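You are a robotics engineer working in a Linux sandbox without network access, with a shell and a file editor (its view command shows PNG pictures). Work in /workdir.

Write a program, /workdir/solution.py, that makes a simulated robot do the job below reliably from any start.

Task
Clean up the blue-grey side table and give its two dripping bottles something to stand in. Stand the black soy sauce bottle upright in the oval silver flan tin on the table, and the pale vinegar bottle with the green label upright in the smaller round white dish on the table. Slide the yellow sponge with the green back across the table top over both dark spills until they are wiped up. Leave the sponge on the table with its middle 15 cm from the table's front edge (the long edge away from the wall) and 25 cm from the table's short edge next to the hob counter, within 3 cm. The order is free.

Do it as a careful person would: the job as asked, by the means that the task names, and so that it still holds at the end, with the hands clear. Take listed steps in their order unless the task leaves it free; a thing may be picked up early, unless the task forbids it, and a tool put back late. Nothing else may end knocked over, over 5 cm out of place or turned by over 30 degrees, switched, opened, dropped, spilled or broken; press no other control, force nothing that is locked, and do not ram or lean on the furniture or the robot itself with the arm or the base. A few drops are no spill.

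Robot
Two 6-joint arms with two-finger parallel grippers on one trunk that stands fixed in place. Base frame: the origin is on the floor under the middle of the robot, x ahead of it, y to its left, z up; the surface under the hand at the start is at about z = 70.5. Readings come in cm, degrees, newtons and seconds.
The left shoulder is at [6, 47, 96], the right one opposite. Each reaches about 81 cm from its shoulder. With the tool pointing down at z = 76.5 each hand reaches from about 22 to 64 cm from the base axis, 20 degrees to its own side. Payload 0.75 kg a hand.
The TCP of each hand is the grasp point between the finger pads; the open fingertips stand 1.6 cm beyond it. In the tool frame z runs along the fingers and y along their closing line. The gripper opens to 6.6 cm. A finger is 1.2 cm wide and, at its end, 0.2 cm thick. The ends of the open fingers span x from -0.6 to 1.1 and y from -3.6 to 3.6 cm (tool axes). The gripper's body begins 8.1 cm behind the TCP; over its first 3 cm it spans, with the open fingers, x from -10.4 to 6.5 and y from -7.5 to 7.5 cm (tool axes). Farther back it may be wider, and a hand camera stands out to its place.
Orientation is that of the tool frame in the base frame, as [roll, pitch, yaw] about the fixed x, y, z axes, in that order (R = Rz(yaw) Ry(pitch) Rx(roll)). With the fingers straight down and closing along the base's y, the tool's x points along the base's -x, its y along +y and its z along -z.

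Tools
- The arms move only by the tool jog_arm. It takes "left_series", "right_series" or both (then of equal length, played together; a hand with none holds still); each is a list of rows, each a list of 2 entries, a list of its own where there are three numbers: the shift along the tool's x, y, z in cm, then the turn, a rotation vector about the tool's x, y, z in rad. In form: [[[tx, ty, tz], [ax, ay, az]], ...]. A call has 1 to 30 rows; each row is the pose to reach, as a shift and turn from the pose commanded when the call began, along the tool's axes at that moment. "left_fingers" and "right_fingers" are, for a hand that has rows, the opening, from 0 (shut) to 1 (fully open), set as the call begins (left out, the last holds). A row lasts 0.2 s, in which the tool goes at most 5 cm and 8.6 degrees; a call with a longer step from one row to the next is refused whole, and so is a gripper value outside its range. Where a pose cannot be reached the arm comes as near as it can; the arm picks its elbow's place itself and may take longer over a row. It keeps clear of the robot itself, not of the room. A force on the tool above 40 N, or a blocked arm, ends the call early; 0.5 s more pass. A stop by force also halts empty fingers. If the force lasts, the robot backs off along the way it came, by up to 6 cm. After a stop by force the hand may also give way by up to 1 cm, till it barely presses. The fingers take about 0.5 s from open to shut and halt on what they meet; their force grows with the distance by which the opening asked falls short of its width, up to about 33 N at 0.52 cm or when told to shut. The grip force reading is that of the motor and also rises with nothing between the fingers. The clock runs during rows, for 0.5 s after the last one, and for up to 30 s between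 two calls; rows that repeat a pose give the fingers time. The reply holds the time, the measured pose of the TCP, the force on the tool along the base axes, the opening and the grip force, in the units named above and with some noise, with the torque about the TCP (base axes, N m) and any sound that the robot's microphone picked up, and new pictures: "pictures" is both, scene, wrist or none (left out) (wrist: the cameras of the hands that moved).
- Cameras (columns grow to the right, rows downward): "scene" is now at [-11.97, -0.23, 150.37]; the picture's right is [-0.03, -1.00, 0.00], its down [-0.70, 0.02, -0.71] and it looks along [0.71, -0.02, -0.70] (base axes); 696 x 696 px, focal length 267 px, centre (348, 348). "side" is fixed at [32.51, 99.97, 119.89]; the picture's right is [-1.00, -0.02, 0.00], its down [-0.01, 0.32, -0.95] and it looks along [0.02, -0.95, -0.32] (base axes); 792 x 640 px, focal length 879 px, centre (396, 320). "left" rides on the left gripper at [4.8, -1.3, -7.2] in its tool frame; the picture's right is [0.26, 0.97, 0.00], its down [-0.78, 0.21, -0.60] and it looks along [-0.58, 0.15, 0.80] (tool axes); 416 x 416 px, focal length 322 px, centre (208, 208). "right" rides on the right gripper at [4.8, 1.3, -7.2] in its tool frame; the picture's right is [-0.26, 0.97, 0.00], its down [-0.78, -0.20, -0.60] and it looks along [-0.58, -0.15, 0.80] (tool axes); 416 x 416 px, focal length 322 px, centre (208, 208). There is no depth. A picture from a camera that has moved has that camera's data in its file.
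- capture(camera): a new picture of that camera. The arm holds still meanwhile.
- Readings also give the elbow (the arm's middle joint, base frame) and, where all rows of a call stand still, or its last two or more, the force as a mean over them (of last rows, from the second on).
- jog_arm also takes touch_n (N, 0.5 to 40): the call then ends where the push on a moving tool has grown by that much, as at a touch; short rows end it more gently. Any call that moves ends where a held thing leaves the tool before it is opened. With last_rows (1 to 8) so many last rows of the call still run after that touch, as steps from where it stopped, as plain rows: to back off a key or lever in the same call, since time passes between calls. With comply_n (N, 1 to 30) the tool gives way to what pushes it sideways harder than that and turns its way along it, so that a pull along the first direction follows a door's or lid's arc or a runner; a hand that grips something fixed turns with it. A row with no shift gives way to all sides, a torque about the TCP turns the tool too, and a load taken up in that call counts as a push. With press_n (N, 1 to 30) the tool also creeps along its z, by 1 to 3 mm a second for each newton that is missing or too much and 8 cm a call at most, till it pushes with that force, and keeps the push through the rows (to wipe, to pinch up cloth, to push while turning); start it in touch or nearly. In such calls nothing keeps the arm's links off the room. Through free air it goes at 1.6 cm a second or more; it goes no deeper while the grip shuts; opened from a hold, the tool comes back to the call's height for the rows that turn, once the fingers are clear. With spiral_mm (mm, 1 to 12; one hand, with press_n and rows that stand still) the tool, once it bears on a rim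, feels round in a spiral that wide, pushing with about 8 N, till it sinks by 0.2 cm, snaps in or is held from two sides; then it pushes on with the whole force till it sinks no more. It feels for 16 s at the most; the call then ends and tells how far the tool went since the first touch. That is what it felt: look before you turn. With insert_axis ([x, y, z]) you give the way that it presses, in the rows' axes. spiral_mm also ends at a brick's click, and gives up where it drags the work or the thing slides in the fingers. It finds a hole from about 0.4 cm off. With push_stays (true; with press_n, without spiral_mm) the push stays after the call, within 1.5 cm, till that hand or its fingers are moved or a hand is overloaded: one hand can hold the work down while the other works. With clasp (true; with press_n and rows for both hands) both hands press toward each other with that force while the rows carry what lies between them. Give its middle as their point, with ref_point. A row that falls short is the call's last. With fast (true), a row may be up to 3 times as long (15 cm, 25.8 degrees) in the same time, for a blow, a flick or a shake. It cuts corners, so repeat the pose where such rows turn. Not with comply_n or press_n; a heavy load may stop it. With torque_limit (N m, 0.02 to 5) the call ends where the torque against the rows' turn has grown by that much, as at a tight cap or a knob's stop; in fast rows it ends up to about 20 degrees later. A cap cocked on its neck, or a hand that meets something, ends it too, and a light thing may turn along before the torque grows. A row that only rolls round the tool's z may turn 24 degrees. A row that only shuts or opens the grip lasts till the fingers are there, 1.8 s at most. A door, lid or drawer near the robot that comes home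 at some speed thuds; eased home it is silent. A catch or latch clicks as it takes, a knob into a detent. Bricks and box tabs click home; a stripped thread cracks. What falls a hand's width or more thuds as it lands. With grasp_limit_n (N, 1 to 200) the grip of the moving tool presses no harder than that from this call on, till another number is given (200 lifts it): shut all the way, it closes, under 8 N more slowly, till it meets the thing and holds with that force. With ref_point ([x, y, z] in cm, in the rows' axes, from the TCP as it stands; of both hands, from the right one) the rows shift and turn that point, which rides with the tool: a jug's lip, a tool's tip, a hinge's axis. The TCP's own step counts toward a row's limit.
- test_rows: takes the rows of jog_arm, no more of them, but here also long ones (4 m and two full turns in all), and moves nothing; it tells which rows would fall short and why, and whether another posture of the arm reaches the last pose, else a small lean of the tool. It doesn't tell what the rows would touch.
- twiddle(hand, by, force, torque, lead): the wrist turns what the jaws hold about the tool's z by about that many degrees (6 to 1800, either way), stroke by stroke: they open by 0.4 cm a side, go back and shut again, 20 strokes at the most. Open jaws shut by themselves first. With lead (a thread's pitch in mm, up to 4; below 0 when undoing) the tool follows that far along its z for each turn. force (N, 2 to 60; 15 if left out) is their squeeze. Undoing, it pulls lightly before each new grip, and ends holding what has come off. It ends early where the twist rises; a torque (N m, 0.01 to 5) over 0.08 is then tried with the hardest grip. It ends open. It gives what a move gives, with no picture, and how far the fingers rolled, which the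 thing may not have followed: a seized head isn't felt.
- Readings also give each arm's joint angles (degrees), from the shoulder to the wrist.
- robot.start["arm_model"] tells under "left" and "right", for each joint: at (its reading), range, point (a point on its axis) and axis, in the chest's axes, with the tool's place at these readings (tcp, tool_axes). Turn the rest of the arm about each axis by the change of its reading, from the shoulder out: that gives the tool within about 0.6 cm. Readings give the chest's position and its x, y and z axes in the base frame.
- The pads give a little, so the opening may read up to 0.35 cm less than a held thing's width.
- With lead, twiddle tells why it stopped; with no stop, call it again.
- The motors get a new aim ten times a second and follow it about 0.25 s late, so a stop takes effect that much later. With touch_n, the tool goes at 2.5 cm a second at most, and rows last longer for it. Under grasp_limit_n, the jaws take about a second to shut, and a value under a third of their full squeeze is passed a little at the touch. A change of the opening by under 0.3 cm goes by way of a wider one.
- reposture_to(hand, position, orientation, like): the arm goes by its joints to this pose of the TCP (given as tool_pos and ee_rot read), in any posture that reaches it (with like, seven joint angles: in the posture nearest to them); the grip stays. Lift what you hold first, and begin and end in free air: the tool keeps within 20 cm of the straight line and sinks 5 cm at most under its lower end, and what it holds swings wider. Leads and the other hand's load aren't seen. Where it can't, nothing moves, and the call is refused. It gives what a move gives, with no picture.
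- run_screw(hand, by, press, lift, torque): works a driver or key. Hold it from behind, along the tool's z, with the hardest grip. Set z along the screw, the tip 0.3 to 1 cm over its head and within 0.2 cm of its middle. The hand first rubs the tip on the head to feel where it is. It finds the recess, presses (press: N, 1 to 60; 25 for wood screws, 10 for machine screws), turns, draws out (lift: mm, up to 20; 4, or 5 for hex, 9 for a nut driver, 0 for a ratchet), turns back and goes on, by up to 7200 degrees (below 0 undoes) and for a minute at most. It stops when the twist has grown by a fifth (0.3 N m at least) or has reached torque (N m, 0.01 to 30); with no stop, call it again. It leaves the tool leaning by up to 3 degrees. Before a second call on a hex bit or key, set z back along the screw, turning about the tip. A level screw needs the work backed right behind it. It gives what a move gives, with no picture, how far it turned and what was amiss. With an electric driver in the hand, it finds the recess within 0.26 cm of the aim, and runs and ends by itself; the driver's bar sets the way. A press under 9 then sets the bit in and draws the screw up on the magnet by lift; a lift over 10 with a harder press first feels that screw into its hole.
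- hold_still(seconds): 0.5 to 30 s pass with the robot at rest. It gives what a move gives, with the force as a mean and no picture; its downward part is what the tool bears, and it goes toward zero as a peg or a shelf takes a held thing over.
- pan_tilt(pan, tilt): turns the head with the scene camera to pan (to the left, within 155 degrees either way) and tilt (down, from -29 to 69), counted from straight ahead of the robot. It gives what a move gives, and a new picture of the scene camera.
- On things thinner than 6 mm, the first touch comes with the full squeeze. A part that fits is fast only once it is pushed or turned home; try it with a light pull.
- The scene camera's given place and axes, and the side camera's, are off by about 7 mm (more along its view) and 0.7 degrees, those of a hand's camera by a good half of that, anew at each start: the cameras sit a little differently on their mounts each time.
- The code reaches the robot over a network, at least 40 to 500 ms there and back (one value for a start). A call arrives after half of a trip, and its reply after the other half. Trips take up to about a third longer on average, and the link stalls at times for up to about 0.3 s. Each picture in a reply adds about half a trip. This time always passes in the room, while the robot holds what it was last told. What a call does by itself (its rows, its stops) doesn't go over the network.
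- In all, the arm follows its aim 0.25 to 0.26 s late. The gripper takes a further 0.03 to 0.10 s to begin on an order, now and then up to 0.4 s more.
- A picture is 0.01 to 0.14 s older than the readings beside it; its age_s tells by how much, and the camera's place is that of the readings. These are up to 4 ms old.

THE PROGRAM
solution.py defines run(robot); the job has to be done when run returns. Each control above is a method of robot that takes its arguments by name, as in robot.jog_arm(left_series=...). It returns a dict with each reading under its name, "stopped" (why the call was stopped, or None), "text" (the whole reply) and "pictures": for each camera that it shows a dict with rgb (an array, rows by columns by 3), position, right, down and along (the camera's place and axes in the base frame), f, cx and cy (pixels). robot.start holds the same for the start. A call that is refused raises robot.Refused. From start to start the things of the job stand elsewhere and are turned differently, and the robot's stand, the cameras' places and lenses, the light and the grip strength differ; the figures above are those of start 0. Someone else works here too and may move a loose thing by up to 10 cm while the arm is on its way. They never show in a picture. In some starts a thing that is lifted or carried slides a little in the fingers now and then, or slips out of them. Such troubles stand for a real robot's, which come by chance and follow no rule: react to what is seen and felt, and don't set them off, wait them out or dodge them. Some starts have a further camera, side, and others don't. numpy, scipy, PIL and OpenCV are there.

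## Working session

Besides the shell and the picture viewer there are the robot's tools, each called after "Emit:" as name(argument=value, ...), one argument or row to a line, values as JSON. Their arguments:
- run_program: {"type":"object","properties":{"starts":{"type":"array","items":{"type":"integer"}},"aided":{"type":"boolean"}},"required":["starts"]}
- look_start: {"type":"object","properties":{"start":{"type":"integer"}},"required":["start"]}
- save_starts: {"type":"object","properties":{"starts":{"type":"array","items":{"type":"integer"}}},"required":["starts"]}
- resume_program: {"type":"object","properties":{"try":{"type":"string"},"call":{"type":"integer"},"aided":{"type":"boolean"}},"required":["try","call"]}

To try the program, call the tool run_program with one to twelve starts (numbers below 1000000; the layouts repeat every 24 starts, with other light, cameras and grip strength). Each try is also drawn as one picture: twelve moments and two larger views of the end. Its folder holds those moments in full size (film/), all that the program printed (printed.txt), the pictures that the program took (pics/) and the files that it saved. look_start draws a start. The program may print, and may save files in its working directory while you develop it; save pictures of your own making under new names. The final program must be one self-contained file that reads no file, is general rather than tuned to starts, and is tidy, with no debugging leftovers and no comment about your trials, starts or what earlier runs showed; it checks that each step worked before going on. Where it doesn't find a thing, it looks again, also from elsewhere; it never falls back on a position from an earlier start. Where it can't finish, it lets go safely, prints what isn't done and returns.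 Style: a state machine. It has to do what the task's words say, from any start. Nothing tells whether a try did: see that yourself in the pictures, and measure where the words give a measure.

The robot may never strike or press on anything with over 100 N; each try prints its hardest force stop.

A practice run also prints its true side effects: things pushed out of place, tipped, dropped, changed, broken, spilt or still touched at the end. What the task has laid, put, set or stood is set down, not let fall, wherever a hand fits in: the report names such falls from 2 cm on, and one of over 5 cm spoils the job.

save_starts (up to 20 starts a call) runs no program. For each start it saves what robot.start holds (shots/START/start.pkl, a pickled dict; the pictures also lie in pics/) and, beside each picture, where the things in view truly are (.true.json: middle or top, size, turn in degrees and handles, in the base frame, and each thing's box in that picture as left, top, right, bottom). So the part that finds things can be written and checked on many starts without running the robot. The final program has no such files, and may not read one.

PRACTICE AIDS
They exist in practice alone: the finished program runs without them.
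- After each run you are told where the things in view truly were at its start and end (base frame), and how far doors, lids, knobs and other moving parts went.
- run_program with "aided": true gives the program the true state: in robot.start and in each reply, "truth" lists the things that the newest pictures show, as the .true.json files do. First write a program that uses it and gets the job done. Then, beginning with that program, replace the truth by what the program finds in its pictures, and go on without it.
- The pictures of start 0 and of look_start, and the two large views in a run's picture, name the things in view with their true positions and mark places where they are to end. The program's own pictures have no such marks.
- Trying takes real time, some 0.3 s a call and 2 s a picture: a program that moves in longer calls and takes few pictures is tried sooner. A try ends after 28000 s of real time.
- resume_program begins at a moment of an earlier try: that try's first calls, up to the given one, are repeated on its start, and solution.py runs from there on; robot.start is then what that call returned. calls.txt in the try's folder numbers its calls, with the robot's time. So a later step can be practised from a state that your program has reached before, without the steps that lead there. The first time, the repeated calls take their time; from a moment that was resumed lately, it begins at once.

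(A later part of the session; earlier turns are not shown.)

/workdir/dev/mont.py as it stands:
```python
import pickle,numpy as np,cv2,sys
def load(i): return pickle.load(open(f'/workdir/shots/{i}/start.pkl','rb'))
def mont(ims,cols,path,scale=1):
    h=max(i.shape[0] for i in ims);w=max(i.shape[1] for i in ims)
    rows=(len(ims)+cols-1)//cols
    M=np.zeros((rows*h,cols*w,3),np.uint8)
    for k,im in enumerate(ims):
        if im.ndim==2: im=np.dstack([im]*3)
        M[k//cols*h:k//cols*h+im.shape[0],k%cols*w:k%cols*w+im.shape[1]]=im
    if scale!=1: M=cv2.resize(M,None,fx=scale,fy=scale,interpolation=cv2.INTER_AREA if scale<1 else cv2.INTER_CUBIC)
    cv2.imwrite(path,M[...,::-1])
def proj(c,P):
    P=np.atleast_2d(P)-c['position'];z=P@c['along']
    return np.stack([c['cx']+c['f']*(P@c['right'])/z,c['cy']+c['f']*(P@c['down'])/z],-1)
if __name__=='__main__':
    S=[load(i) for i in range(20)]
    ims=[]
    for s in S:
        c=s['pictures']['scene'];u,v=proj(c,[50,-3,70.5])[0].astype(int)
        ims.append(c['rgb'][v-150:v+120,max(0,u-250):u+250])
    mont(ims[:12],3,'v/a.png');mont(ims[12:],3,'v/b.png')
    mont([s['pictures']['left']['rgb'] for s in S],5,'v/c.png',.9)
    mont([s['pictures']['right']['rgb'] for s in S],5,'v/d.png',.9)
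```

```bash
cd /workdir; cat parts/70_job.py; cat dev/dbg.py; cat dev/ov.py; cat dev/sb.sh; cat dev/ed.py
```

```text
# ---------------------------------------------------------------- the state machine

TRIES_PER_THING, WIPING_ROUNDS, SETBACK_LIMIT = 7, 4, 20
SEARCH_PANS = (0, 12, -12)
BOTTLE_WEIGHT, SPONGE_PRESS = 4.5, 1.1


class State(Enum):
    LOOK = auto()
    FIND_TABLE = auto()
    SEARCH = auto()
    CHOOSE = auto()
    PRESS_SPONGE = auto()
    WIPE = auto()
    PLACE_SPONGE = auto()
    TAKE_BOTTLE = auto()
    CARRY_BOTTLE = auto()
    STAND_BOTTLE = auto()
    RECOVER = auto()
    LET_GO = auto()
    DONE = auto()


class Job:
    """Each state is a method that checks its own outcome and returns the next state."""

    def __init__(self, robot):
        self.robot = robot
        self.arms = [Arm(robot, name) for name in HANDS]
        self.cameras = {arm: HandCamera(robot, arm) for arm in self.arms}
        self.table = self.view = self.plan = None
        self.hold = None  # the held bottle's pose in the tool frame
        self.searched = False
        self.tries = Counter()

    def run(self):
        state, setbacks = State.LOOK, 0
        while state is not State.DONE:
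            try:
                state = getattr(self, state.name.lower())()
            except (Setback, self.robot.Refused) as setback:
                print(f"{state.name}: {setback}")
                setbacks += 1
                if self.hold is not None:
                    state = State.LET_GO if state is State.RECOVER else State.RECOVER
                else:
                    state = State.DONE if state is State.LOOK and setbacks > SETBACK_LIMIT else State.LOOK
        self.report()

    def report(self):
        if self.table is None:
            print("Not done: the table was not found, so nothing was handled.")
            return
        undone = [f"the {bottle} bottle is not seen upright in the {vessel}"
                  for bottle, vessel in VESSEL_OF.items() if not self.table.placed(bottle)]
        undone += ["the spills are not both seen wiped up"] * (not self.table.spills_wiped())
        undone += ["the sponge is not seen at its place"] * (not self.table.sponge_at_mark())
        print(f"Not done: {'; '.join(undone)}." if undone else "The job is done.")

    # ---- looking and choosing

    def scene(self):
        """Take a new view with the scene camera and return the mask of the robot in it."""
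        self.view = View(self.robot.capture(camera="scene")["pictures"]["scene"])
        return robot_mask(self.view, self.arms)

    def look(self):
        for arm in self.arms:
            arm.park()
        hidden = self.scene()
        if self.table is None:
            pose = locate_table(self.view, hidden)
            if pose is None:
                return State.FIND_TABLE
            self.table = Table(pose)
        self.table.find_clutter(self.view)
        self.table.survey(self.view, hidden)
        return State.SEARCH if self.table.missing() and not self.searched else State.CHOOSE

    def find_table(self):
        if self.tries[State.FIND_TABLE] == len(SEARCH_PANS):
            return State.DONE
        self.tries[State.FIND_TABLE] += 1
        self.robot.pan_tilt(pan=SEARCH_PANS[self.tries[State.FIND_TABLE] - 1], tilt=52)
        return State.LOOK

    def search(self):
        """Look from elsewhere, with the hands' cameras, for what the scene camera does not show."""
        self.searched = True
        for arm in reversed(self.arms):
            for inward in (55, 25):
                if set(self.table.missing()) - {"spill"}:
                    arm.move(arm.raised(inward, 36))
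                    self.table.add_missing(*self.cameras[arm].look(shrink=2))
            arm.park()
        return State.LOOK if self.table.missing() else State.CHOOSE

    def choose(self):
        table = self.table
        jobs = [job for job in table.jobs() if job in table.things and self.tries[job] < TRIES_PER_THING]
        if "sponge" in jobs and table.sponge_at_mark() and not self.wiping_due():
            jobs.remove("sponge")
        self.plan = next_step(table, self.arms, self.view, [job for job in jobs if table.goal(job) is not None])
        if self.plan is None and table.missing():
            self.plan = first(uncovering_step(table, self.arms, self.view, job)
                              for job in jobs if job in VESSEL_OF and self.tries[job] < 2)
        if self.plan is None:
            return State.DONE
        self.tries[self.plan.thing] += 1
        self.searched = False
        return State.PRESS_SPONGE if self.plan.thing == "sponge" else State.TAKE_BOTTLE

    def approach(self, viewpoint):
        """Bring the hand to where its camera sees the thing, as long as everything stays where it was."""
        arm, before = self.plan.arm, dict(self.table.things)
        for pose in (arm.drawn_in(above(viewpoint)), viewpoint):
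            arm.move(pose)
            hidden = self.scene()
            self.table.survey(self.view, hidden)
            now = self.table.things
            moved = [name for name in now.keys() & before.keys() if norm(now[name].pos - before[name].pos) > 1.5]
            if moved:
                raise Setback(f"no longer where it was: {', '.join(moved)}")
            self.table.things = dict(before)

    # ---- the sponge

    def wiping_due(self):
        return bool(self.table.spills) and self.tries[State.WIPE] < WIPING_ROUNDS

    def press_sponge(self):
        """Set the spread fingertips on the sponge's back."""
        arm, sliding = self.plan.arm, Sliding(self.table, self.plan)
        self.approach(sliding.hand(sliding.start, SPONGE_IN_VIEW))
        self.cameras[arm].sight_sponge(self.table.things["sponge"])
        arm.grip(sliding.spread / FULL_OPENING)
        arm.settle(sliding.hand(sliding.start).shifted(1.2 * UP), 0.3)
        self.slide(sliding, [sliding.start])
        return State.WIPE if self.wiping_due() else State.PLACE_SPONGE

    def slide(self, sliding, route):
        if route is None:
            raise Setback("there is no room to slide the sponge")
        self.plan.arm.move(*(sliding.hand(point).shifted(-SPONGE_PRESS * UP) for point in route), pace=1.3, free=False)
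        self.table.things["sponge"] = sliding.sponge(route[-1])
        if not self.cameras[self.plan.arm].sponge_under_fingers():
            raise Setback("the sponge is not under the fingertips")

    def slide_to(self, *goals):
        """Slide the sponge to the first of the goals that it can get to."""
        sliding = Sliding(self.table, self.plan)
        self.slide(sliding, first(sliding.route(goal, margin) for goal in goals for margin in MARGINS))

    def wipe(self):
        """Wipe over the spills, then slide the sponge aside and see whether they are gone."""
        table = self.table
        for spill in sorted(table.spills, key=lambda spill: -norm(spill.mean(0) - table.mark)):
            sliding = Sliding(table, self.plan)
            self.slide(sliding, first(sliding.wiping(spill, margin) for margin in MARGINS))
        self.tries[State.WIPE] += 1
        self.slide_to(table.pose.world(MARK + [2.5, 5, 0]), table.mark)
        hidden = self.scene()
        table.inspect_spills(self.view, hidden)
        return State.WIPE if self.wiping_due() else State.PLACE_SPONGE

    def place_sponge(self):
        arm, mark = self.plan.arm, self.table.mark
        self.slide_to(mark)
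        lag = mark - at_height(arm.pose.world(FINGER_END), TABLE_Z)
        if norm(lag) > 0.4:
            self.slide_to(mark + lag)
        arm.move(arm.pose.shifted(4 * UP), pace=0.8)
        return State.LOOK

    # ---- the bottles

    def holding(self):
        return self.plan.arm.squeeze > 4 and self.plan.arm.width > 1.5

    def check_hold(self):
        if not self.holding():
            raise Setback(f"the {self.plan.thing} bottle is not in the fingers")

    def take_bottle(self):
        arm, bottle = self.plan.arm, self.table.things[self.plan.thing]
        camera, neck, grasp = self.cameras[arm], bottle.world(NECK_LEVEL * UP), neck_grasp(arm, bottle, self.plan.pitch)
        self.approach(grasp @ STAND_OFF)
        camera.sight_cap(bottle)
        hand = arm.straightened(grasp, neck)
        arm.move(hand @ Pose(-5.5 * UP), hand, pace=1.2)
        camera.sight_cap(bottle)
        arm.settle(arm.straightened(grasp, neck), 0.25)
        self.hold = arm.pose.inverse() @ bottle
        arm.grip(0)
        self.check_hold()
        self.measure_hold()
        arm.pose = arm.pose.shifted((bottle.pos - arm.pose.world(self.hold.pos)) * UP)
        arm.load = BOTTLE_WEIGHT
        arm.settle(arm.pose.shifted((TABLE_Z + CARRY_HEIGHT - bottle.pos[2]) * UP), 0.5)
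        return State.CARRY_BOTTLE

    def measure_hold(self):
        """Follow any slide of the bottle in the fingers."""
        cap = self.hold @ Pose(CAP_LEVEL * UP)
        self.hold = self.hold.shifted(self.cameras[self.plan.arm].held_cap(cap) - cap.pos)

    def watch_bottle(self):
        """Look at the held bottle and the table; tell whether the scene camera sees the bottle."""
        arm, name = self.plan.arm, self.plan.thing
        self.check_hold()
        self.measure_hold()
        hidden, guess, cap = self.scene(), arm.pose @ self.hold, CAP_LEVEL * UP
        fit = fit_outline(self.view, partial(bottle_outline, name), guess, freedom([0.5, 0.5, 0], [5, 5, 0], cap),
                          10, (4, 3, 2, 2), hidden | self.table.screened(self.view, name, guess.pos))
        seen = fit.seen > 0.3 and fit.support > 0.65
        if seen:
            arm.pose = arm.pose.shifted(at_height(fit.pose.world(cap) - guess.world(cap), 0))
            self.hold = arm.pose.inverse() @ fit.pose
        self.table.things[name] = arm.pose @ self.hold
        self.table.survey(self.view, hidden, name)
        return seen

    def upright_at(self, foot):
        """The hand's pose that has the held bottle upright with its foot at a point."""
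        return self.plan.arm.straightened(Pose(foot) @ self.hold.inverse(), foot)

    def carry_to(self, goal):
        route = first(bottle_route(self.table, self.plan, goal, margin) for margin in (4, *MARGINS))
        if route:
            self.plan.arm.move(*(self.upright_at(point + CARRY_HEIGHT * UP) for point in route), pace=1.5)
        return bool(route)

    def carry_bottle(self):
        """Carry the bottle until it is seen upright over the middle of its vessel, or to its free spot."""
        table, name, goal = self.table, self.plan.thing, self.plan.goal
        if not table.seat_at(goal):
            self.watch_bottle()
            self.put_bottle_aside(goal)
            return State.LOOK
        for attempt in range(8):
            seen = self.watch_bottle() or attempt > 3
            bottle = table.things[name]
            if table.goal(name) is not None:
                goal = table.goal(name)
                over = norm((bottle.pos - goal)[:2]) < 0.5 and lean_of(bottle.rot[:, 2]) < 2.5
                if seen and over and table.rim_seen[VESSEL_OF[name]]:
                    return State.STAND_BOTTLE
            if not self.carry_to(goal):
                raise Setback("there is no way to the vessel")
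        raise Setback("the bottle is not seen over its vessel")

    def stand_bottle(self):
        arm, name = self.plan.arm, self.plan.thing
        vessel, goal = VESSELS[VESSEL_OF[name]], self.table.goal(name)
        hand = self.upright_at(goal + (vessel.height + 0.4) * UP)
        arm.settle(hand, 0.2)
        arm.lower(hand, vessel.height + 0.4 - vessel.seat)
        self.measure_hold()
        if arm.pose.world(self.hold.pos)[2] - TABLE_Z < (vessel.seat + vessel.height) / 2:
            self.release()
            return State.LOOK
        self.tries[State.STAND_BOTTLE] += 1
        if self.tries[State.STAND_BOTTLE] % 3 == 0:
            raise Setback("the bottle does not go down into its vessel")
        arm.settle(self.upright_at(goal + CARRY_HEIGHT * UP), 0.5)
        return State.CARRY_BOTTLE

    def put_bottle_aside(self, near):
        arm = self.plan.arm
        for spot in self.table.free_spots(self.plan.thing, near)[:30]:
            if self.carry_to(spot):
                hand = self.upright_at(spot + 1.5 * UP)
                arm.move(hand, pace=1.0, free=False)
                arm.lower(hand, 1.5)
                self.release()
                return
        raise Setback("no free spot is in reach")

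    # ---- letting go

    def release(self):
        arm = self.plan.arm
        self.table.things[self.plan.thing], self.hold = arm.pose @ self.hold, None
        arm.grip(1)

    def recover(self):
        """Put a bottle that is still held down on a free spot, so that everything can be seen afresh."""
        arm, place = self.plan.arm, self.plan.arm.pose.world(self.hold.pos)
        if not (arm.load and self.holding()):
            self.release()
            return State.LOOK
        arm.move(arm.pose.shifted((TABLE_Z + CARRY_HEIGHT - place[2]) * UP), pace=1.0)
        self.table.things[self.plan.thing] = arm.pose @ self.hold
        self.put_bottle_aside(at_height(place, TABLE_Z))
        return State.LOOK

    def let_go(self):
        """The last resort: set the held bottle down right where it is."""
        arm = self.plan.arm
        try:
            arm.lower(arm.pose, arm.pose.world(self.hold.pos)[2] - TABLE_Z)
        finally:
            self.release()
        return State.LOOK


def run(robot):
    Job(robot).run()


# ================= development only
import pickle as _pickle, time as _time, traceback as _tb
np.set_printoptions(precision=2,suppress=True,linewidth=250)
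class Spy:
    def __init__(s,robot):
        s._r=robot;s.start=robot.start;s.Refused=robot.Refused;s.log=[('start',{},robot.start)];s.last=robot.start;s.notes=[]
    def __getattr__(s,name):
        def call(**k):
            r=getattr(s._r,name)(**k);s.log.append((name,k,r))
            if 'time_s' in r: s.last=r
            if 'out of reach' in r['text']: print('   !!',len(s.log)-1,[l[60:] for l in r['text'].split('\n') if 'out of reach' in l])
            return r
        return call
def _pp(p): return (p.pos.copy(),p.rot.copy())
def run(robot):
    R=Spy(robot);t0=_time.time();G=globals()
    def wrapm(cls,name,after,before=None):
        f=getattr(cls,name)
        def g(self,*a,**k):
            if before: before(self,*a,**k)
            try: return f(self,*a,**k)
            finally: after(self,*a,**k)
        setattr(cls,name,g)
    def n(): return len(R.log)-1
    def mv(a,*p,**k): print('  ',n(),a.name[0],'t',R.last['time_s'],'at',a.pose.pos,'miss',a.pose.pos-p[-1].pos,turn_vector(a.pose.rot@p[-1].rot.T).round(1),'F',R.last[a.name+'_force'],'w',a.width,a.squeeze,'j',np.array(a.angles)[4:])
    wrapm(Arm,'move',mv)
    wrapm(Arm,'grip',lambda a,o:print('  ',n(),'grip',round(o,2),a.width,a.squeeze,a.pose.pos))
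    def st(name):
        def before(j): print('==',name,n(),'t',R.last['time_s'],'real %.0f'%(_time.time()-t0))
        def after(j):
            if name=='choose' and j.plan: print('   plan',j.plan.thing,j.plan.arm.name,j.plan.pitch,j.plan.goal)
        wrapm(Job,name,after,before)
    for s in State:
        if s is not State.DONE: st(s.name.lower())
    def sv(t,view,hidden,held=None):
        print('  ',n(),'survey',*['%s %s%s'%(k,p.pos[:2].round(1),' z%.1f lean %.1f'%(p.pos[2]-TABLE_Z,lean_of(p.rot[:,2])) if k in VESSEL_OF else ' %.0f'%p.yaw if k in('sponge','tin') else '') for k,p in sorted(t.things.items())],{k:round(v,2) for k,v in t.rim_seen.items()},'mark',t.mark[:2].round(1),[(s.mean(0)[:2].round(1).tolist(),len(s)//16) for s in t.spills])
        R.notes.append(('survey',n(),_pp(view.camera),_pp(t.pose),{k:_pp(p) for k,p in t.things.items()},list(t.spills),list(t.wiped),np.packbits(hidden),held))
    wrapm(Table,'survey',sv)
    wrapm(Table,'inspect_spills',lambda t,v,h:print('   spills left',len(t.spills),'film',[round(float(film_contrast(v,s)),2) for s in t.spills+t.wiped]))
    fo=G['fit_outline'];last=[]
    def spyfit(view,outline,*a,**k):
        f=fo(view,outline,*a,**k);who=[x.name for x in _tb.extract_stack(limit=6)]
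        if 'survey' not in who and 'g' not in who[-2:] and {'sight','held_cap'}&set(who) or who[-2]=='watch_bottle':
            print('  ',n(),'fit',who[-2],'%.2f %.2f'%f[1:],f.pose.pos,turn_vector(f.pose.rot@a[0].rot.T).round(1),'from',a[0].pos)
            R.notes.append(('fit',n(),_pp(view.camera),getattr(outline,'func',outline).__name__,getattr(outline,'args',()),_pp(f.pose)))
        return f
    G['fit_outline']=spyfit
    wrapm(HandCamera,'sight',lambda c,*a:print('      error',c.arm.error.pos,turn_vector(c.arm.error.rot).round(1),'mount %.2f'%c.support))
    wrapm(Job,'slide',lambda j,*a:print('      true sponge',[(o['centre'],o['top_z']) for o in R.last.get('truth') or [] if o['name']=='sponge']))
    wrapm(Job,'measure_hold',lambda j:print('      cap in hand',j.hold.world(CAP_LEVEL*UP),'foot',j.plan.arm.pose.world(j.hold.pos)-TABLE_Z*UP))
    try: Job(R).run()
    finally:
        print('real %.0f cpu %.0f'%(_time.time()-t0,_time.process_time()))
        _pickle.dump(R.log,open('log.pkl','wb'));_pickle.dump(R.notes,open('notes.pkl','wb'))
"""ov.py RUN ids cols scale : pictures of a run with what the program made of them"""
from common import *
import sol
ims=[]
@lru_cache(None)
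def logs(run):
    d=glob.glob('/workdir/runs/'+run+'*')[0];return pickle.load(open(d+'/log.pkl','rb')),pickle.load(open(d+'/notes.pkl','rb'))
for w in sys.argv[2].split(','):
    st,_,w=w.rpartition('/');L,N=logs(sys.argv[1]+('_start'+st if st else ''))
    i,_,focus=w.partition(':');i=int(i);n,k,r=L[i];cam=k['camera'];pic=r['pictures'][cam];notes=[x for x in N if x[1]==i]
    v=View(pic,Pose(*notes[0][2]) if notes else None,None if cam=='scene' else View(L[0][2]['pictures'][cam]).white);items=[];c=np.array([48,0,74.])
    for x in notes:
        if x[0]=='fit': items.append((partial(getattr(sol,x[3]),*x[4]),Pose(*x[5])))
        else:
            items+=[(OUT[m],Pose(*p)) for m,p in x[4].items() if m in OUT];c=x[3][0]+[-8,0,3]
            if focus in x[4]: c=x[4][focus][0]+4*UP
            if focus=='spill': c=x[3][0]+[-20,21,0]
    v.rgb=(np.float32(pic['rgb'])/255)**.7*255/90
    im=(draw(v,items,6,(c,40,35)) if focus else draw(v,items,3,(c,160,70))) if cam=='scene' else cv2.copyMakeBorder(draw(v,items,1),2,2,32,32,0)
    im=im.copy();cv2.putText(im,st+'/'+str(i),(5,22),0,.8,(255,255,0),2);ims+=[im] if im.shape[1]<900 else [im[:,:480],im[:,480:]]
mont(ims,int(sys.argv[3]),'/workdir/v/a.png',float(sys.argv[4]))
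for d in /workdir/runs/$1*; do echo "# $(basename $d)"; grep -E "^[A-Z_]+:|plan |!!|spills left|^Not done|^The job|Traceback|Error" $d/printed.txt | sed -E 's/^ +//; s/ \[[-0-9. ]+\]$//' | cut -c1-150 | awk '{if(!($0 in c))o[n++]=$0;c[$0]++}END{for(i=0;i<n;i++)print "  "o[i](c[o[i]]>1?" x"c[o[i]]:"")}'; done
import glob
def sub(a,b):
    hits=[p for p in glob.glob('/workdir/parts/*.py') if a in open(p).read()]
    assert len(hits)==1,(a,hits);s=open(hits[0]).read();assert s.count(a)==1,(a,s.count(a));open(hits[0],'w').write(s.replace(a,b))
```

```bash
cd /workdir/dev; cat common.py; ls ../runs; sh sb.sh 007; python ov.py 007 33/10,34/12 3 0.9
```

```text
import json,pickle,glob,sys
from sol import *
from mont import mont,load
np.set_printoptions(precision=2,suppress=True,linewidth=170)
NAMES={'soy sauce bottle':'soy','cane vinegar bottle':'vinegar','flan mould':'tin','dipping dish':'dish','sponge':'sponge','side table top':'table'}
def tpose(o):
    if 'top' in o: return Pose(np.array(o['top']))
    if 'corners' in o:
        c=np.array(o['corners'])[:,:2];e=max([c[1]-c[0],c[2]-c[1]],key=norm);yaw=heading(e)
    else: yaw=o.get('yaw',0)
    return Pose(at_height(o['centre'],70.5),turn(UP*yaw))
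def truth(i):
    T={}
    for f in glob.glob(f'/workdir/shots/{i}/pics/*.true.json'):
        for o in json.load(open(f))['things']:
            if o['name'] in NAMES: T[NAMES[o['name']]]=tpose(o)
    return T
OUT={'soy':partial(capped_bottle_outline,'soy'),'vinegar':partial(capped_bottle_outline,'vinegar'),'tin':partial(vessel_outline,'tin'),'dish':partial(vessel_outline,'dish'),'sponge':sponge_outline,'table':table_outline}
def world_outline(T,eye):
    return [Edge(e.tone,e.contrast,p.world(e.points),p.world(e.inner)) for n,p in T.items() for e in OUT[n](p.local(eye))]
def draw(view,items,k=3,crop=None,gain=90):
    im=cv2.resize(np.clip(view.rgb*gain,0,255).astype(np.uint8),None,fx=k,fy=k,interpolation=cv2.INTER_CUBIC)
    for o,p in items:
        for e in o(p.local(view.camera.pos)):
            for u,v in (view.project(p.world(e.points))+.5)*k:
                if abs(u)<1e4 and abs(v)<1e4: cv2.circle(im,(int(u),int(v)),1,(255,0,255),-1)
    if crop is not None:
        (u,v),a,b=((view.project(crop[0]))*k).astype(int),int(crop[1]*k),int(crop[2]*k)
        im=im[max(0,v-b):v+b,max(0,u-a):u+a]
    return im
def true_view(pic,T,search=6,rot=1,cam=None,hidden=None,reaches=(4,3,2,2),slack=1,shift=.7):
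    v=View(pic,cam);c=Pose(v.camera.pos)
    Tl={n:c.inverse()@p for n,p in T.items()}
    f=fit_outline(v,partial(world_outline,Tl),c,freedom([shift]*3,[rot]*3),search,reaches,hidden,slack)
    old=v.camera;v.camera=c@f.pose.inverse()@v.camera
    return v,f,v.camera.pos-old.pos,turn_vector(v.camera.rot@old.rot.T)
def tool(s,h): return Pose(np.array(s[h+'_tool_pos']),Rotation.from_euler('xyz',s[h+'_ee_rot'],degrees=True).as_matrix())
def mount_of(s,h):
    pic=s['pictures'][h];v=View(pic);t=tool(s,h)
    f=fit_outline(v,finger_outline,t,freedom([.3]*3,[.3]*3),35,(10,6,3,2),slack=2)
    return f.pose.inverse()@v.camera,f
def fmask(v,tp):
    return v.cover(*[tp.world(np.array([[-.2,3.25,1.75],[1.2,3.25,1.75],[1.2,3.7,1.75],[-1.2,3.25,-4.5],[2.4,3.25,-4.5],[2.4,7,-4.5],[-1.2,7,-4.5]])*[1,s,1]) for s in(-1,1)])
def draw_table(v,tb,k=3,r=(220,95)):
    im=draw(v,[(OUT[n],p) for n,p in tb.things.items() if n in OUT]+[(table_outline,tb.pose)],k)
    for sp in tb.spills:
        for u,w in (v.project(sp[::3])+.5)*k: cv2.circle(im,(int(u),int(w)),0,(0,255,255),-1)
    for n in('caddy','spare bottle'):
        if n in tb.things:
            for u,w in (v.project(bodies_of(n,tb.things[n])[0])+.5)*k: cv2.circle(im,(int(u),int(w)),1,(255,255,0),-1)
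    u,w=((v.project(tb.mark)+.5)*k).astype(int);cv2.drawMarker(im,(int(u),int(w)),(255,255,255),0,8)
    u,w=(v.project(tb.pose.pos-[6,0,0])*k).astype(int);return im[max(0,w-int(r[1]*k)):w+int(r[1]*k),max(0,u-int(r[0]*k)):u+int(r[0]*k)]
import types
def arms_of(s,r=None):
    A=[Arm(types.SimpleNamespace(start=s),h) for h in HANDS]
    if r is not None:
        for a in A: a.read(r)
    return A
def cases():
    C=[Pose(*c) for c in pickle.load(open('/workdir/dev/tv.pkl','rb'))]
    for i in range(20):
        s=load(i);pic=s['pictures']['scene'];v=View(pic)
        yield i,s,truth(i),pic,View(pic,C[i]),grow(robot_mask(v,arms_of(s))&v.colour('black'),2)
002_start0
003_start12
004_start12
005_start0
005_start3
006_start0
006_start12
006_start14
006_start8
007_start26
007_start33
007_start34
007_start35
007_start36
007_start37
# 007_start26
  plan soy left 40
  plan sponge left 90
  spills left 0 film [0.02, 0.11]
  plan vinegar right 48
  The job is done.
# 007_start33
  plan soy right 10 x7
  TAKE_BOTTLE: the hand's camera does not show the thing where it was x7
  plan sponge left 60
  spills left 1 film [0.15, 0.08]
  spills left 0 film [0.01, 0.04]
  plan vinegar right 48
  Not done: the soy bottle is not seen upright in the tin.
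# 007_start34
  plan soy left 18 x7
  TAKE_BOTTLE: the hand's camera does not show the thing where it was x7
  plan sponge left 90
  spills left 0 film [0.03, 0.09]
  plan vinegar right 48
  Not done: the soy bottle is not seen upright in the tin.
# 007_start35
  plan sponge left 90
  spills left 1 film [0.14, 0.08]
  spills left 0 film [0.01, 0.02]
  plan soy right 32
  plan vinegar right 40
  The job is done.
# 007_start36
  plan soy right 10 x7
  TAKE_BOTTLE: the hand's camera does not show the thing where it was x7
  plan sponge left 90 x7
  PRESS_SPONGE: the sponge is not under the fingertips x7
  plan vinegar right 48
  Not done: the soy bottle is not seen upright in the tin; the spills are not both seen wiped up; the sponge is not seen at its place.
# 007_start37
  plan soy right 48 x2
  TAKE_BOTTLE: the hand's camera does not show the cap between the fingers x3
  plan sponge left 90
  spills left 1 film [0.18, 0.06]
  spills left 0 film [0.01, 0.03]
  plan vinegar right 48 x4
  CARRY_BOTTLE: the hand's camera does not show the cap between the fingers x2
  plan vinegar right 32 x2
  TAKE_BOTTLE: the right arm was stopped: stopped in row 6 (right hand): the held thing left the tool; the commanded pose is now the measured one
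  The job is done.
```

View /workdir/v/a.png

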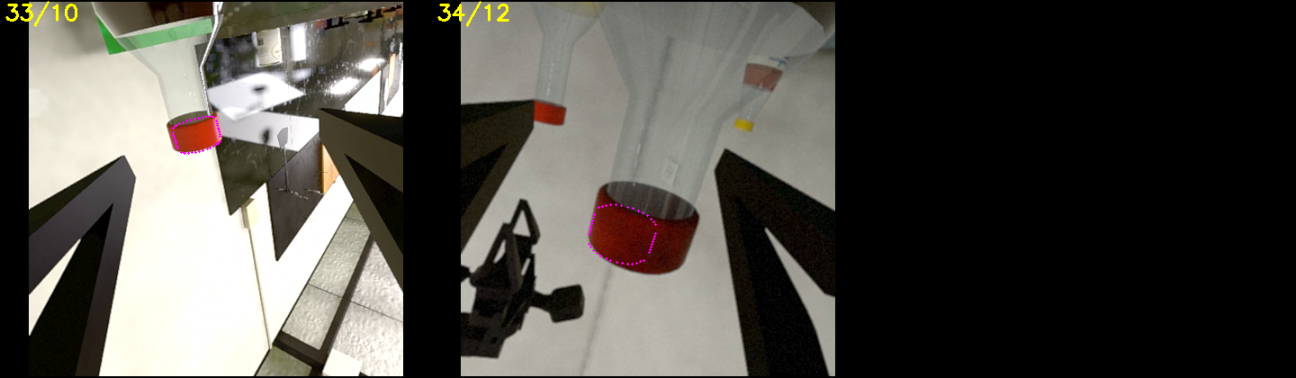

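```bash
cd /workdir/runs; for d in 007* 006*; do echo $d; grep -m1 survey $d/printed.txt | cut -c1-260; python - <<E
import pickle
L=pickle.load(open('$d/log.pkl','rb'))
t=L[0][2].get('truth') or []
print([(o['name'][:8],o.get('top',o.get('centre'))) for o in t if o['name'][:3] in('soy','can','spo','dip','fla')])
E
grep "  error" $d/printed.txt | sed 's/ \+/ /g' | head -12 | tr '\n' ';'; echo; done
```

```text
007_start26
   5 survey caddy [71.7 36.7] dish [ 47.1 -16.7] soy [44.4  2. ] z0.0 lean 0.8 spare bottle [ 61.7 -29.9] sponge [47.2 25. ] 5 tin [57.9  8.5] 7 vinegar [ 28.4 -29.3] z0.0 lean 0.8 {'tin': 0.75, 'dish': 1.0} mark [38.2 31.2] [([29.9, 11.9], 33), ([31.0, 26.1],
[('soy sauc', [43.5, 1.1, 81.5]), ('flan mou', [56.6, 7.6, 72.3]), ('cane vin', [27.8, -29.9, 81.5]), ('dipping ', [46.3, -17.3, 71.7]), ('sponge', [45.9, 23.7, 72.1])]
 error [ 1.65 1.1 -1.24] [-0.3 -0. 0. ] mount 0.85; error [ 2.03 0.93 -0.86] [0.2 0. 0. ] mount 0.85; error [ 1.32 2.15 -0.74] [0. 1.3 1.3] mount 0.85; error [ 1.19 0.59 -0.01] [0.9 0. 0. ] mount 0.90; error [0.72 0.7 0.17] [ 1.2 -0. 0. ] mount 0.90;
007_start33
   5 survey caddy [81.6 36.4] dish [ 58.7 -18.8] soy [42.6 -0.6] z0.0 lean 0.1 spare bottle [ 71.7 -30.4] sponge [63.  22.4] 100 tin [61.9 -1.5] 13 vinegar [ 45.8 -27.5] z0.0 lean 0.3 {'tin': 0.78, 'dish': 1.0} mark [48.2 30.4] [([39.9, 11.3], 34), ([40.9, 25.
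[('soy sauc', [41.8, -0.8, 81.5]), ('flan mou', [60.6, -1.6, 72.3]), ('cane vin', [45.0, -27.4, 81.5]), ('dipping ', [57.7, -18.7, 71.7]), ('sponge', [61.6, 21.8, 72.1])]
 error [0. 0. 0.] [0. 0. 0.] mount 0.85; error [0. 0. 0.] [0. 0. 0.] mount 0.85; error [0. 0. 0.] [0. 0. 0.] mount 0.85; error [0. 0. 0.] [0. 0. 0.] mount 0.85; error [0. 0. 0.] [0. 0. 0.] mount 0.85; error [0. 0. 0.] [0. 0. 0.] mount 0.85; error [0. 0. 0.] [0. 0. 0.] mount 0.85; error [ 1.88 0.97 -0.05] [-2.7 -0.1 3.3] mount 0.97; error [1.07 1.16 0.66] [-1.9 -0. 0. ] mount 0.85; error [0.57 0.96 0.58] [-2.7 -0. -0. ] mount 0.85;
007_start34
   5 survey caddy [69.7 29.5] dish [ 46.1 -16.3] soy [28. -9.] z0.0 lean 0.5 spare bottle [ 58.7 -36.2] sponge [40.7  0.8] 125 tin [58.5  1.4] 26 vinegar [ 28.1 -27.6] z0.0 lean 0.9 {'tin': 1.0, 'dish': 0.84} mark [36.1 24.7] [([28.1, 5.5], 33), ([29.4, 19.6],
[('soy sauc', [29.1, -8.4, 81.5]), ('flan mou', [59.5, 2.4, 72.3]), ('cane vin', [29.7, -26.9, 81.5]), ('dipping ', [47.4, -15.3, 71.7]), ('sponge', [41.6, 1.5, 72.1])]
 error [0.29 1.05 0.21] [-2.1 0. -0. ] mount 0.99; error [0.29 1.05 0.21] [-2.1 0. -0. ] mount 0.99; error [0.18 1.13 0.14] [-2.2 -0. -0. ] mount 0.99; error [0.18 1.13 0.14] [-2.2 -0. -0. ] mount 0.99; error [0.21 1.08 0.14] [-2. -0. 0.] mount 0.99; error [0.21 1.08 0.14] [-2. -0. 0.] mount 0.99; error [0.18 1.16 0.15] [-2.1 -0. -0. ] mount 0.99; error [0.18 1.16 0.15] [-2.1 -0. -0. ] mount 0.99; error [0.2 1.06 0.19] [-2. -0. 0.] mount 0.99; error [0.2 1.06 0.19] [-2. -0. 0.] mount 0.99; error [0.24 0.98 0.19] [-2.2 -0. 0. ] mount 0.99; error [0.24 0.98 0.19] [-2.2 -0. 0. ] mount 0.99;
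007_start35
   5 survey caddy [79.7 34.7] dish [ 58.5 -10.6] soy [ 45.  -13.7] z0.0 lean 0.9 spare bottle [ 68.9 -29.9] sponge [60.7 15.9] 114 tin [48.6  2. ] 92 vinegar [ 49.9 -26.1] z0.0 lean 1.2 {'tin': 1.0, 'dish': 0.7} mark [47.1 29.4] [([39.0, 10.8], 27), ([40.0, 24
[('soy sauc', [45.3, -13.7, 81.5]), ('flan mou', [49.0, 2.2, 72.3]), ('cane vin', [50.4, -26.2, 81.5]), ('dipping ', [59.1, -10.4, 71.7]), ('sponge', [60.9, 16.3, 72.1])]
 error [ 0.23 -0.82 -0.09] [ 1.4 -0.6 -0.6] mount 1.00; error [ 0.84 -0.54 -0.58] [1.2 0. 0. ] mount 0.96; error [ 0.36 -0.49 -0.36] [ 1.3 -0. 0. ] mount 0.96; error [-0.22 -0.37 -0.55] [ 0.7 -0. -0. ] mount 0.96; error [-0.01 -0.19 -0.3 ] [ 1. -0. -0.] mount 0.96;
007_start36
   5 survey caddy [82.3 25.3] dish [ 60.5 -35.3] soy [37.7 -9. ] z0.0 lean 0.7 spare bottle [ 72.5 -41. ] sponge [65.5 11.2] 67 tin [ 69.6 -16.4] 131 vinegar [ 46.7 -34.6] z0.0 lean 0.8 {'tin': 1.0, 'dish': 0.75} mark [49.1 20.5] [([40.7, 1.3], 30), ([41.7, 15
[('soy sauc', [36.3, -9.1, 81.5]), ('flan mou', [67.7, -16.1, 72.3]), ('cane vin', [45.4, -34.1, 81.5]), ('dipping ', [58.5, -34.8, 71.7]), ('sponge', [63.1, 10.9, 72.1])]
 error [0. 0. 0.] [0. 0. 0.] mount 1.00; error [0. 0. 0.] [0. 0. 0.] mount 1.00; error [0. 0. 0.] [0. 0. 0.] mount 1.00; error [0. 0. 0.] [0. 0. 0.] mount 1.00; error [0. 0. 0.] [0. 0. 0.] mount 1.00; error [0. 0. 0.] [0. 0. 0.] mount 1.00; error [0. 0. 0.] [0. 0. 0.] mount 1.00; error [ 2.45 -0.53 0.18] [ 1.1 -1.5 -1.1] mount 0.95; error [ 2.47 -0.54 0.23] [ 0.9 -1.4 -1.3] mount 0.95; error [ 2.47 -0.49 0.26] [ 0.8 -1.4 -1.6] mount 0.95; error [ 2.47 -0.51 0.28] [ 1. -1.4 -1.5] mount 0.95; error [ 2.48 -0.55 0.29] [ 1. -1.3 -1.7] mount 0.95;
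007_start37
   5 survey caddy [74.6 25. ] dish [ 58.9 -29.5] soy [44.6 -7.2] z0.0 lean 1.0 spare bottle [ 64.6 -39.5] sponge [53.9 17.5] 88 tin [ 56.4 -10. ] 85 vinegar [ 36.4 -24.1] z0.0 lean 0.9 {'tin': 0.58, 'dish': 1.0} mark [42. 20.] [([34.9, 14.9], 36), ([33.9, 1.0]
[('soy sauc', [44.8, -7.3, 81.5]), ('flan mou', [56.9, -10.2, 72.3]), ('cane vin', [36.6, -24.4, 81.5]), ('dipping ', [59.4, -29.9, 71.7]), ('sponge', [54.1, 17.5, 72.1])]
 error [-0.37 1.71 0.65] [-0.6 -0. 0. ] mount 0.85; error [-0.74 1.56 0.66] [-1. -0. -0.] mount 0.85; error [-0.36 1.79 0.68] [-0.8 -0. 0. ] mount 0.85; error [-0.75 1.54 0.67] [-0.7 -0. -0. ] mount 0.85; error [ 0.11 -0.13 -0.12] [-1. 0.6 4.5] mount 0.95; error [-0.08 1.68 0.64] [-0.7 -0. -0. ] mount 0.86; error [-0.43 1.54 0.52] [-0.4 -0. -0. ] mount 0.86; error [-0.06 1.66 0.63] [-0.9 -0. -0. ] mount 0.86; error [-0.44 1.58 0.55] [-0.4 -0. -0. ] mount 0.86; error [-0.02 1.62 0.61] [-0.3 -0. 0. ] mount 0.86; error [-0.4 1.57 0.53] [-0. -0. -0.] mount 0.86; error [-0.09 1.67 0.62] [-0.8 -0. 0. ] mount 0.86;
006_start0
[('soy sauc', [38.0, -19.4, 81.5]), ('flan mou', [56.5, -2.3, 72.3]), ('cane vin', [45.9, -30.9, 81.5]), ('dipping ', [63.0, -18.5, 71.7]), ('sponge', [47.5, 22.4, 72.1])]

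006_start12
[('soy sauc', [36.3, -9.1, 81.5]), ('flan mou', [67.7, -16.1, 72.3]), ('cane vin', [45.4, -34.1, 81.5]), ('dipping ', [58.5, -34.8, 71.7]), ('sponge', [63.1, 10.9, 72.1])]

006_start14
[('soy sauc', [37.1, -9.1, 81.5]), ('flan mou', [57.7, -3.4, 72.3]), ('cane vin', [38.7, -28.9, 81.5]), ('dipping ', [56.1, -21.4, 71.7]), ('sponge', [50.6, 16.1, 72.1])]

006_start8
[('soy sauc', [31.6, 2.6, 81.5]), ('flan mou', [64.4, 10.5, 72.3]), ('cane vin', [45.2, -18.6, 81.5]), ('dipping ', [47.3, -6.1, 71.7]), ('sponge', [55.7, 26.5, 72.1])]
```

```bash
cd /workdir/dev; grep -nE "fit sight|error|plan|held_cap" ../runs/007_start36/printed.txt | cut -c1-170 | sed -n '1,4p;56,80p'; python - <<'E'
import pickle
L=pickle.load(open('/workdir/runs/007_start36/log.pkl','rb'))
print([(i,k['camera']) for i,(n,k,r) in enumerate(L) if n=='capture' and k['camera']!='scene'])
E
python ov.py 007 36/10,36/63 3 0.9
```

```text
6:   plan soy right 10 [ 69.6  -16.42  70.5 ]
13:      error [0. 0. 0.] [0. 0. 0.] mount 1.00
19:   plan soy right 10 [ 69.59 -16.38  70.5 ]
26:      error [0. 0. 0.] [0. 0. 0.] mount 1.00
[(10, 'right'), (17, 'right'), (24, 'right'), (31, 'right'), (38, 'right'), (45, 'right'), (52, 'right'), (59, 'left'), (63, 'left'), (71, 'left'), (75, 'left'), (83, 'left'), (87, 'left'), (95, 'left'), (99, 'left'), (107, 'left'), (111, 'left'), (119, 'left'), (123, 'left'), (131, 'left'), (135, 'left'), (143, 'right'), (145, 'right'), (148, 'right'), (150, 'right'), (153, 'right'), (160, 'right')]
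```

View /workdir/v/a.png

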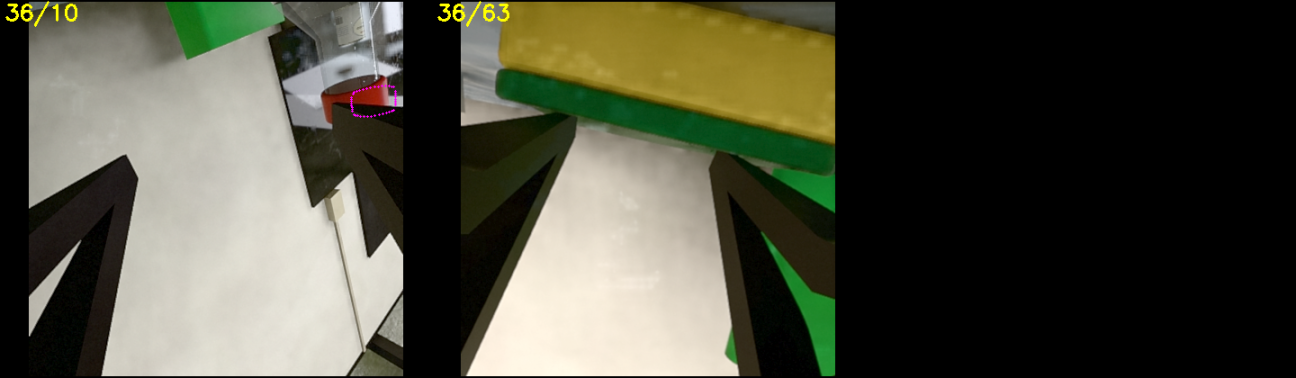

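```bash
cd /workdir/runs; sed -n '/plan vinegar/,$p' 007_start36/printed.txt | grep -v survey | cut -c1-200 | head -40; sed -n 5,14p 007_start36/printed.txt | grep -v survey | cut -c1-220
```

```text
   plan vinegar right 48 [ 60.47 -35.32  70.5 ]
== take_bottle 138 t 260.3 real 822
   139 r t 263.5 at [ 40.33 -36.76 102.51] miss [ 0.08 -0.04  0.01] [ 0.3  0.2 -0.2] F [0.6, 1.6, 6.1] w 6.6 0.1 j [ 0.3 31.6 -0.1]
   141 r t 265.9 at [ 40.26 -36.77  95.62] miss [ 0.01 -0.05  0.03] [-0.2 -0.5  0.1] F [0.3, -1.9, 3.3] w 6.6 0.0 j [-0.4 15.3  0. ]
   143 fit <genexpr> 1.00 1.00 [ 44.07 -32.96  91.57] [-5.3 -1.6  0. ] from [ 44.12 -32.9   91.34]
      error [ 3.09 -2.09 -0.01] [ 5.5  0.  -0. ] mount 1.00
   144 r t 269.1 at [ 47.4  -34.44  90.77] miss [-0.04  0.04 -0.04] [-0.1  0.6 -0.3] F [-10.6, -3.6, 1.0] w 6.6 0.1 j [-1.6  6.5 -6.3]
   145 fit <genexpr> 1.00 1.00 [ 47.7  -34.56  91.63] [-1.3 -0.4 -0. ] from [ 48.52 -34.25  91.42]
      error [ 2.42 -2.2   0.19] [ 6.9 -0.1  0. ] mount 1.00
   146 r t 270.4 at [ 47.38 -34.5   90.82] miss [-0.05 -0.04  0.01] [-0.2  0.5  0.2] F [-9.9, -2.5, 0.1] w 6.6 0.0 j [  0.2   6.8 -10.7]
   147 grip 0 2.5 22.7 [ 47.44 -34.59  90.83]
   148 fit held_cap 0.36 1.00 [ 46.95 -34.82  91.83] [-0.4 -0.1 -0. ] from [ 47.04 -34.76  91.84]
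      cap in hand [-0.28 -0.01 -1.07] foot [ 46.53 -34.59   0.01]
   149 r t 273.7 at [ 47.52 -34.56  95.74] miss [0.14 0.01 0.41] [ 0.3 -0.4 -0.1] F [0.0, 0.1, -14.9] w 2.5 22.9 j [-0.4 16.8 -9.1]
== carry_bottle 149 t 273.7 real 861
   150 fit held_cap 0.36 1.00 [ 47.02 -34.78  96.72] [-0.4 -0.1 -0. ] from [ 47.01 -34.78  96.72]
      cap in hand [-0.29 -0.02 -1.06] foot [ 46.72 -34.41   4.9 ]
   151 fit watch_bottle 1.00 0.96 [ 46.97 -33.88  75.4 ] [ 0.7 -0.8  0. ] from [ 46.72 -34.41  75.4 ]
   152 r t 276.9 at [ 60.87 -34.95  95.32] miss [-0.03  0.18 -0.02] [ 0.4  0.3 -0. ] F [-16.9, -4.3, -5.4] w 2.5 22.8 j [  0.7  24.5 -12.3]
   153 fit held_cap 0.23 1.00 [ 60.38 -35.12  96.33] [-0.2 -0.  -0. ] from [ 60.38 -35.16  96.31]
      cap in hand [-0.31  0.02 -1.07] foot [ 60.26 -34.95   4.51]
   154 fit watch_bottle 1.00 0.90 [ 60.49 -35.28  75.01] [-0.5  0.2 -0. ] from [ 60.26 -34.95  75.01]
== stand_bottle 154 t 276.9 real 877
   155 r t 278.7 at [ 61.01 -35.29  93.65] miss [ 0.1  -0.14  0.13] [-0.2  0.3 -0.3] F [4.0, 1.2, 2.5] w 2.5 23.1 j [ -0.7  21.2 -10.6]
   156 r t 279.9 at [ 60.95 -35.21  93.5 ] miss [ 0.04 -0.06 -0.02] [-0.1 -0.   0. ] F [10.8, 3.1, -2.0] w 2.5 23.1 j [ -0.1  20.5 -11.4]
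   157 r t 281.1 at [ 60.93 -35.16  92.72] miss [ 0.02 -0.01 -0.  ] [-0.2  0.3 -0. ] F [3.5, -0.1, 3.1] w 2.5 22.9 j [ -0.3  19.8 -11. ]
   158 r t 282.2 at [ 60.93 -35.13  91.91] miss [ 0.02  0.02 -0.01] [-0.1  0.4  0. ] F [3.0, 1.0, 2.5] w 2.5 23.4 j [  0.   18.4 -11.3]
   159 r t 283.4 at [ 61.14 -35.04  91.78] miss [0.23 0.11 0.66] [ 0.3 -0.4 -0.2] F [2.0, 0.0, 7.9] w 2.5 22.9 j [  0.3  16.9 -11.4]
   160 fit held_cap 0.36 1.00 [ 60.65 -35.24  92.81] [-0.5 -0.1  0. ] from [ 60.64 -35.22  92.79]
      cap in hand [-0.33 -0.01 -1.08] foot [ 60.79 -35.07   0.99]
   161 grip 1 6.6 0.1 [ 61.07 -35.19  91.67]
== look 161 t 284.9 real 895
   162 r t 289.9 at [ 30.19 -38.09 107.49] miss [-0.23  0.02 -0.01] [ 5.8  4.6 -0. ] F [10.4, 4.6, 4.9] w 6.6 0.1 j [ 0.4 93.8  6.8]
== choose 163 t 289.9 real 905
Not done: the soy bottle is not seen upright in the tin; the spills are not both seen wiped up; the sponge is not seen at its place.
real 905 cpu 20
== choose 5 t 9.6 real 22
   plan soy right 10 [ 69.6  -16.42  70.5 ]
== take_bottle 5 t 9.6 real 22
   6 r t 14.6 at [ 32.45 -15.55 102.72] miss [ 0.04 -0.    0.22] [ 0.2 -0.3 -0.4] F [1.4, 1.4, 7.5] w 6.6 0.1 j [  1.  -33.3  -0.9]
   8 r t 17.3 at [ 32.06 -15.38  90.27] miss [-0.35  0.17  0.05] [0.5 0.7 0.9] F [-5.5, -7.0, 8.6] w 6.6 0.0 j [ -1.  -66.6   1.1]
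   10 fit <genexpr> 0.00 0.00 [33.38  2.1  93.31] [ 0.1  0.1 -0. ] from [34.39  1.97 92.86]
      error [0. 0. 0.] [0. 0. 0.] mount 1.00
TAKE_BOTTLE: the hand's camera does not show the thing where it was
```

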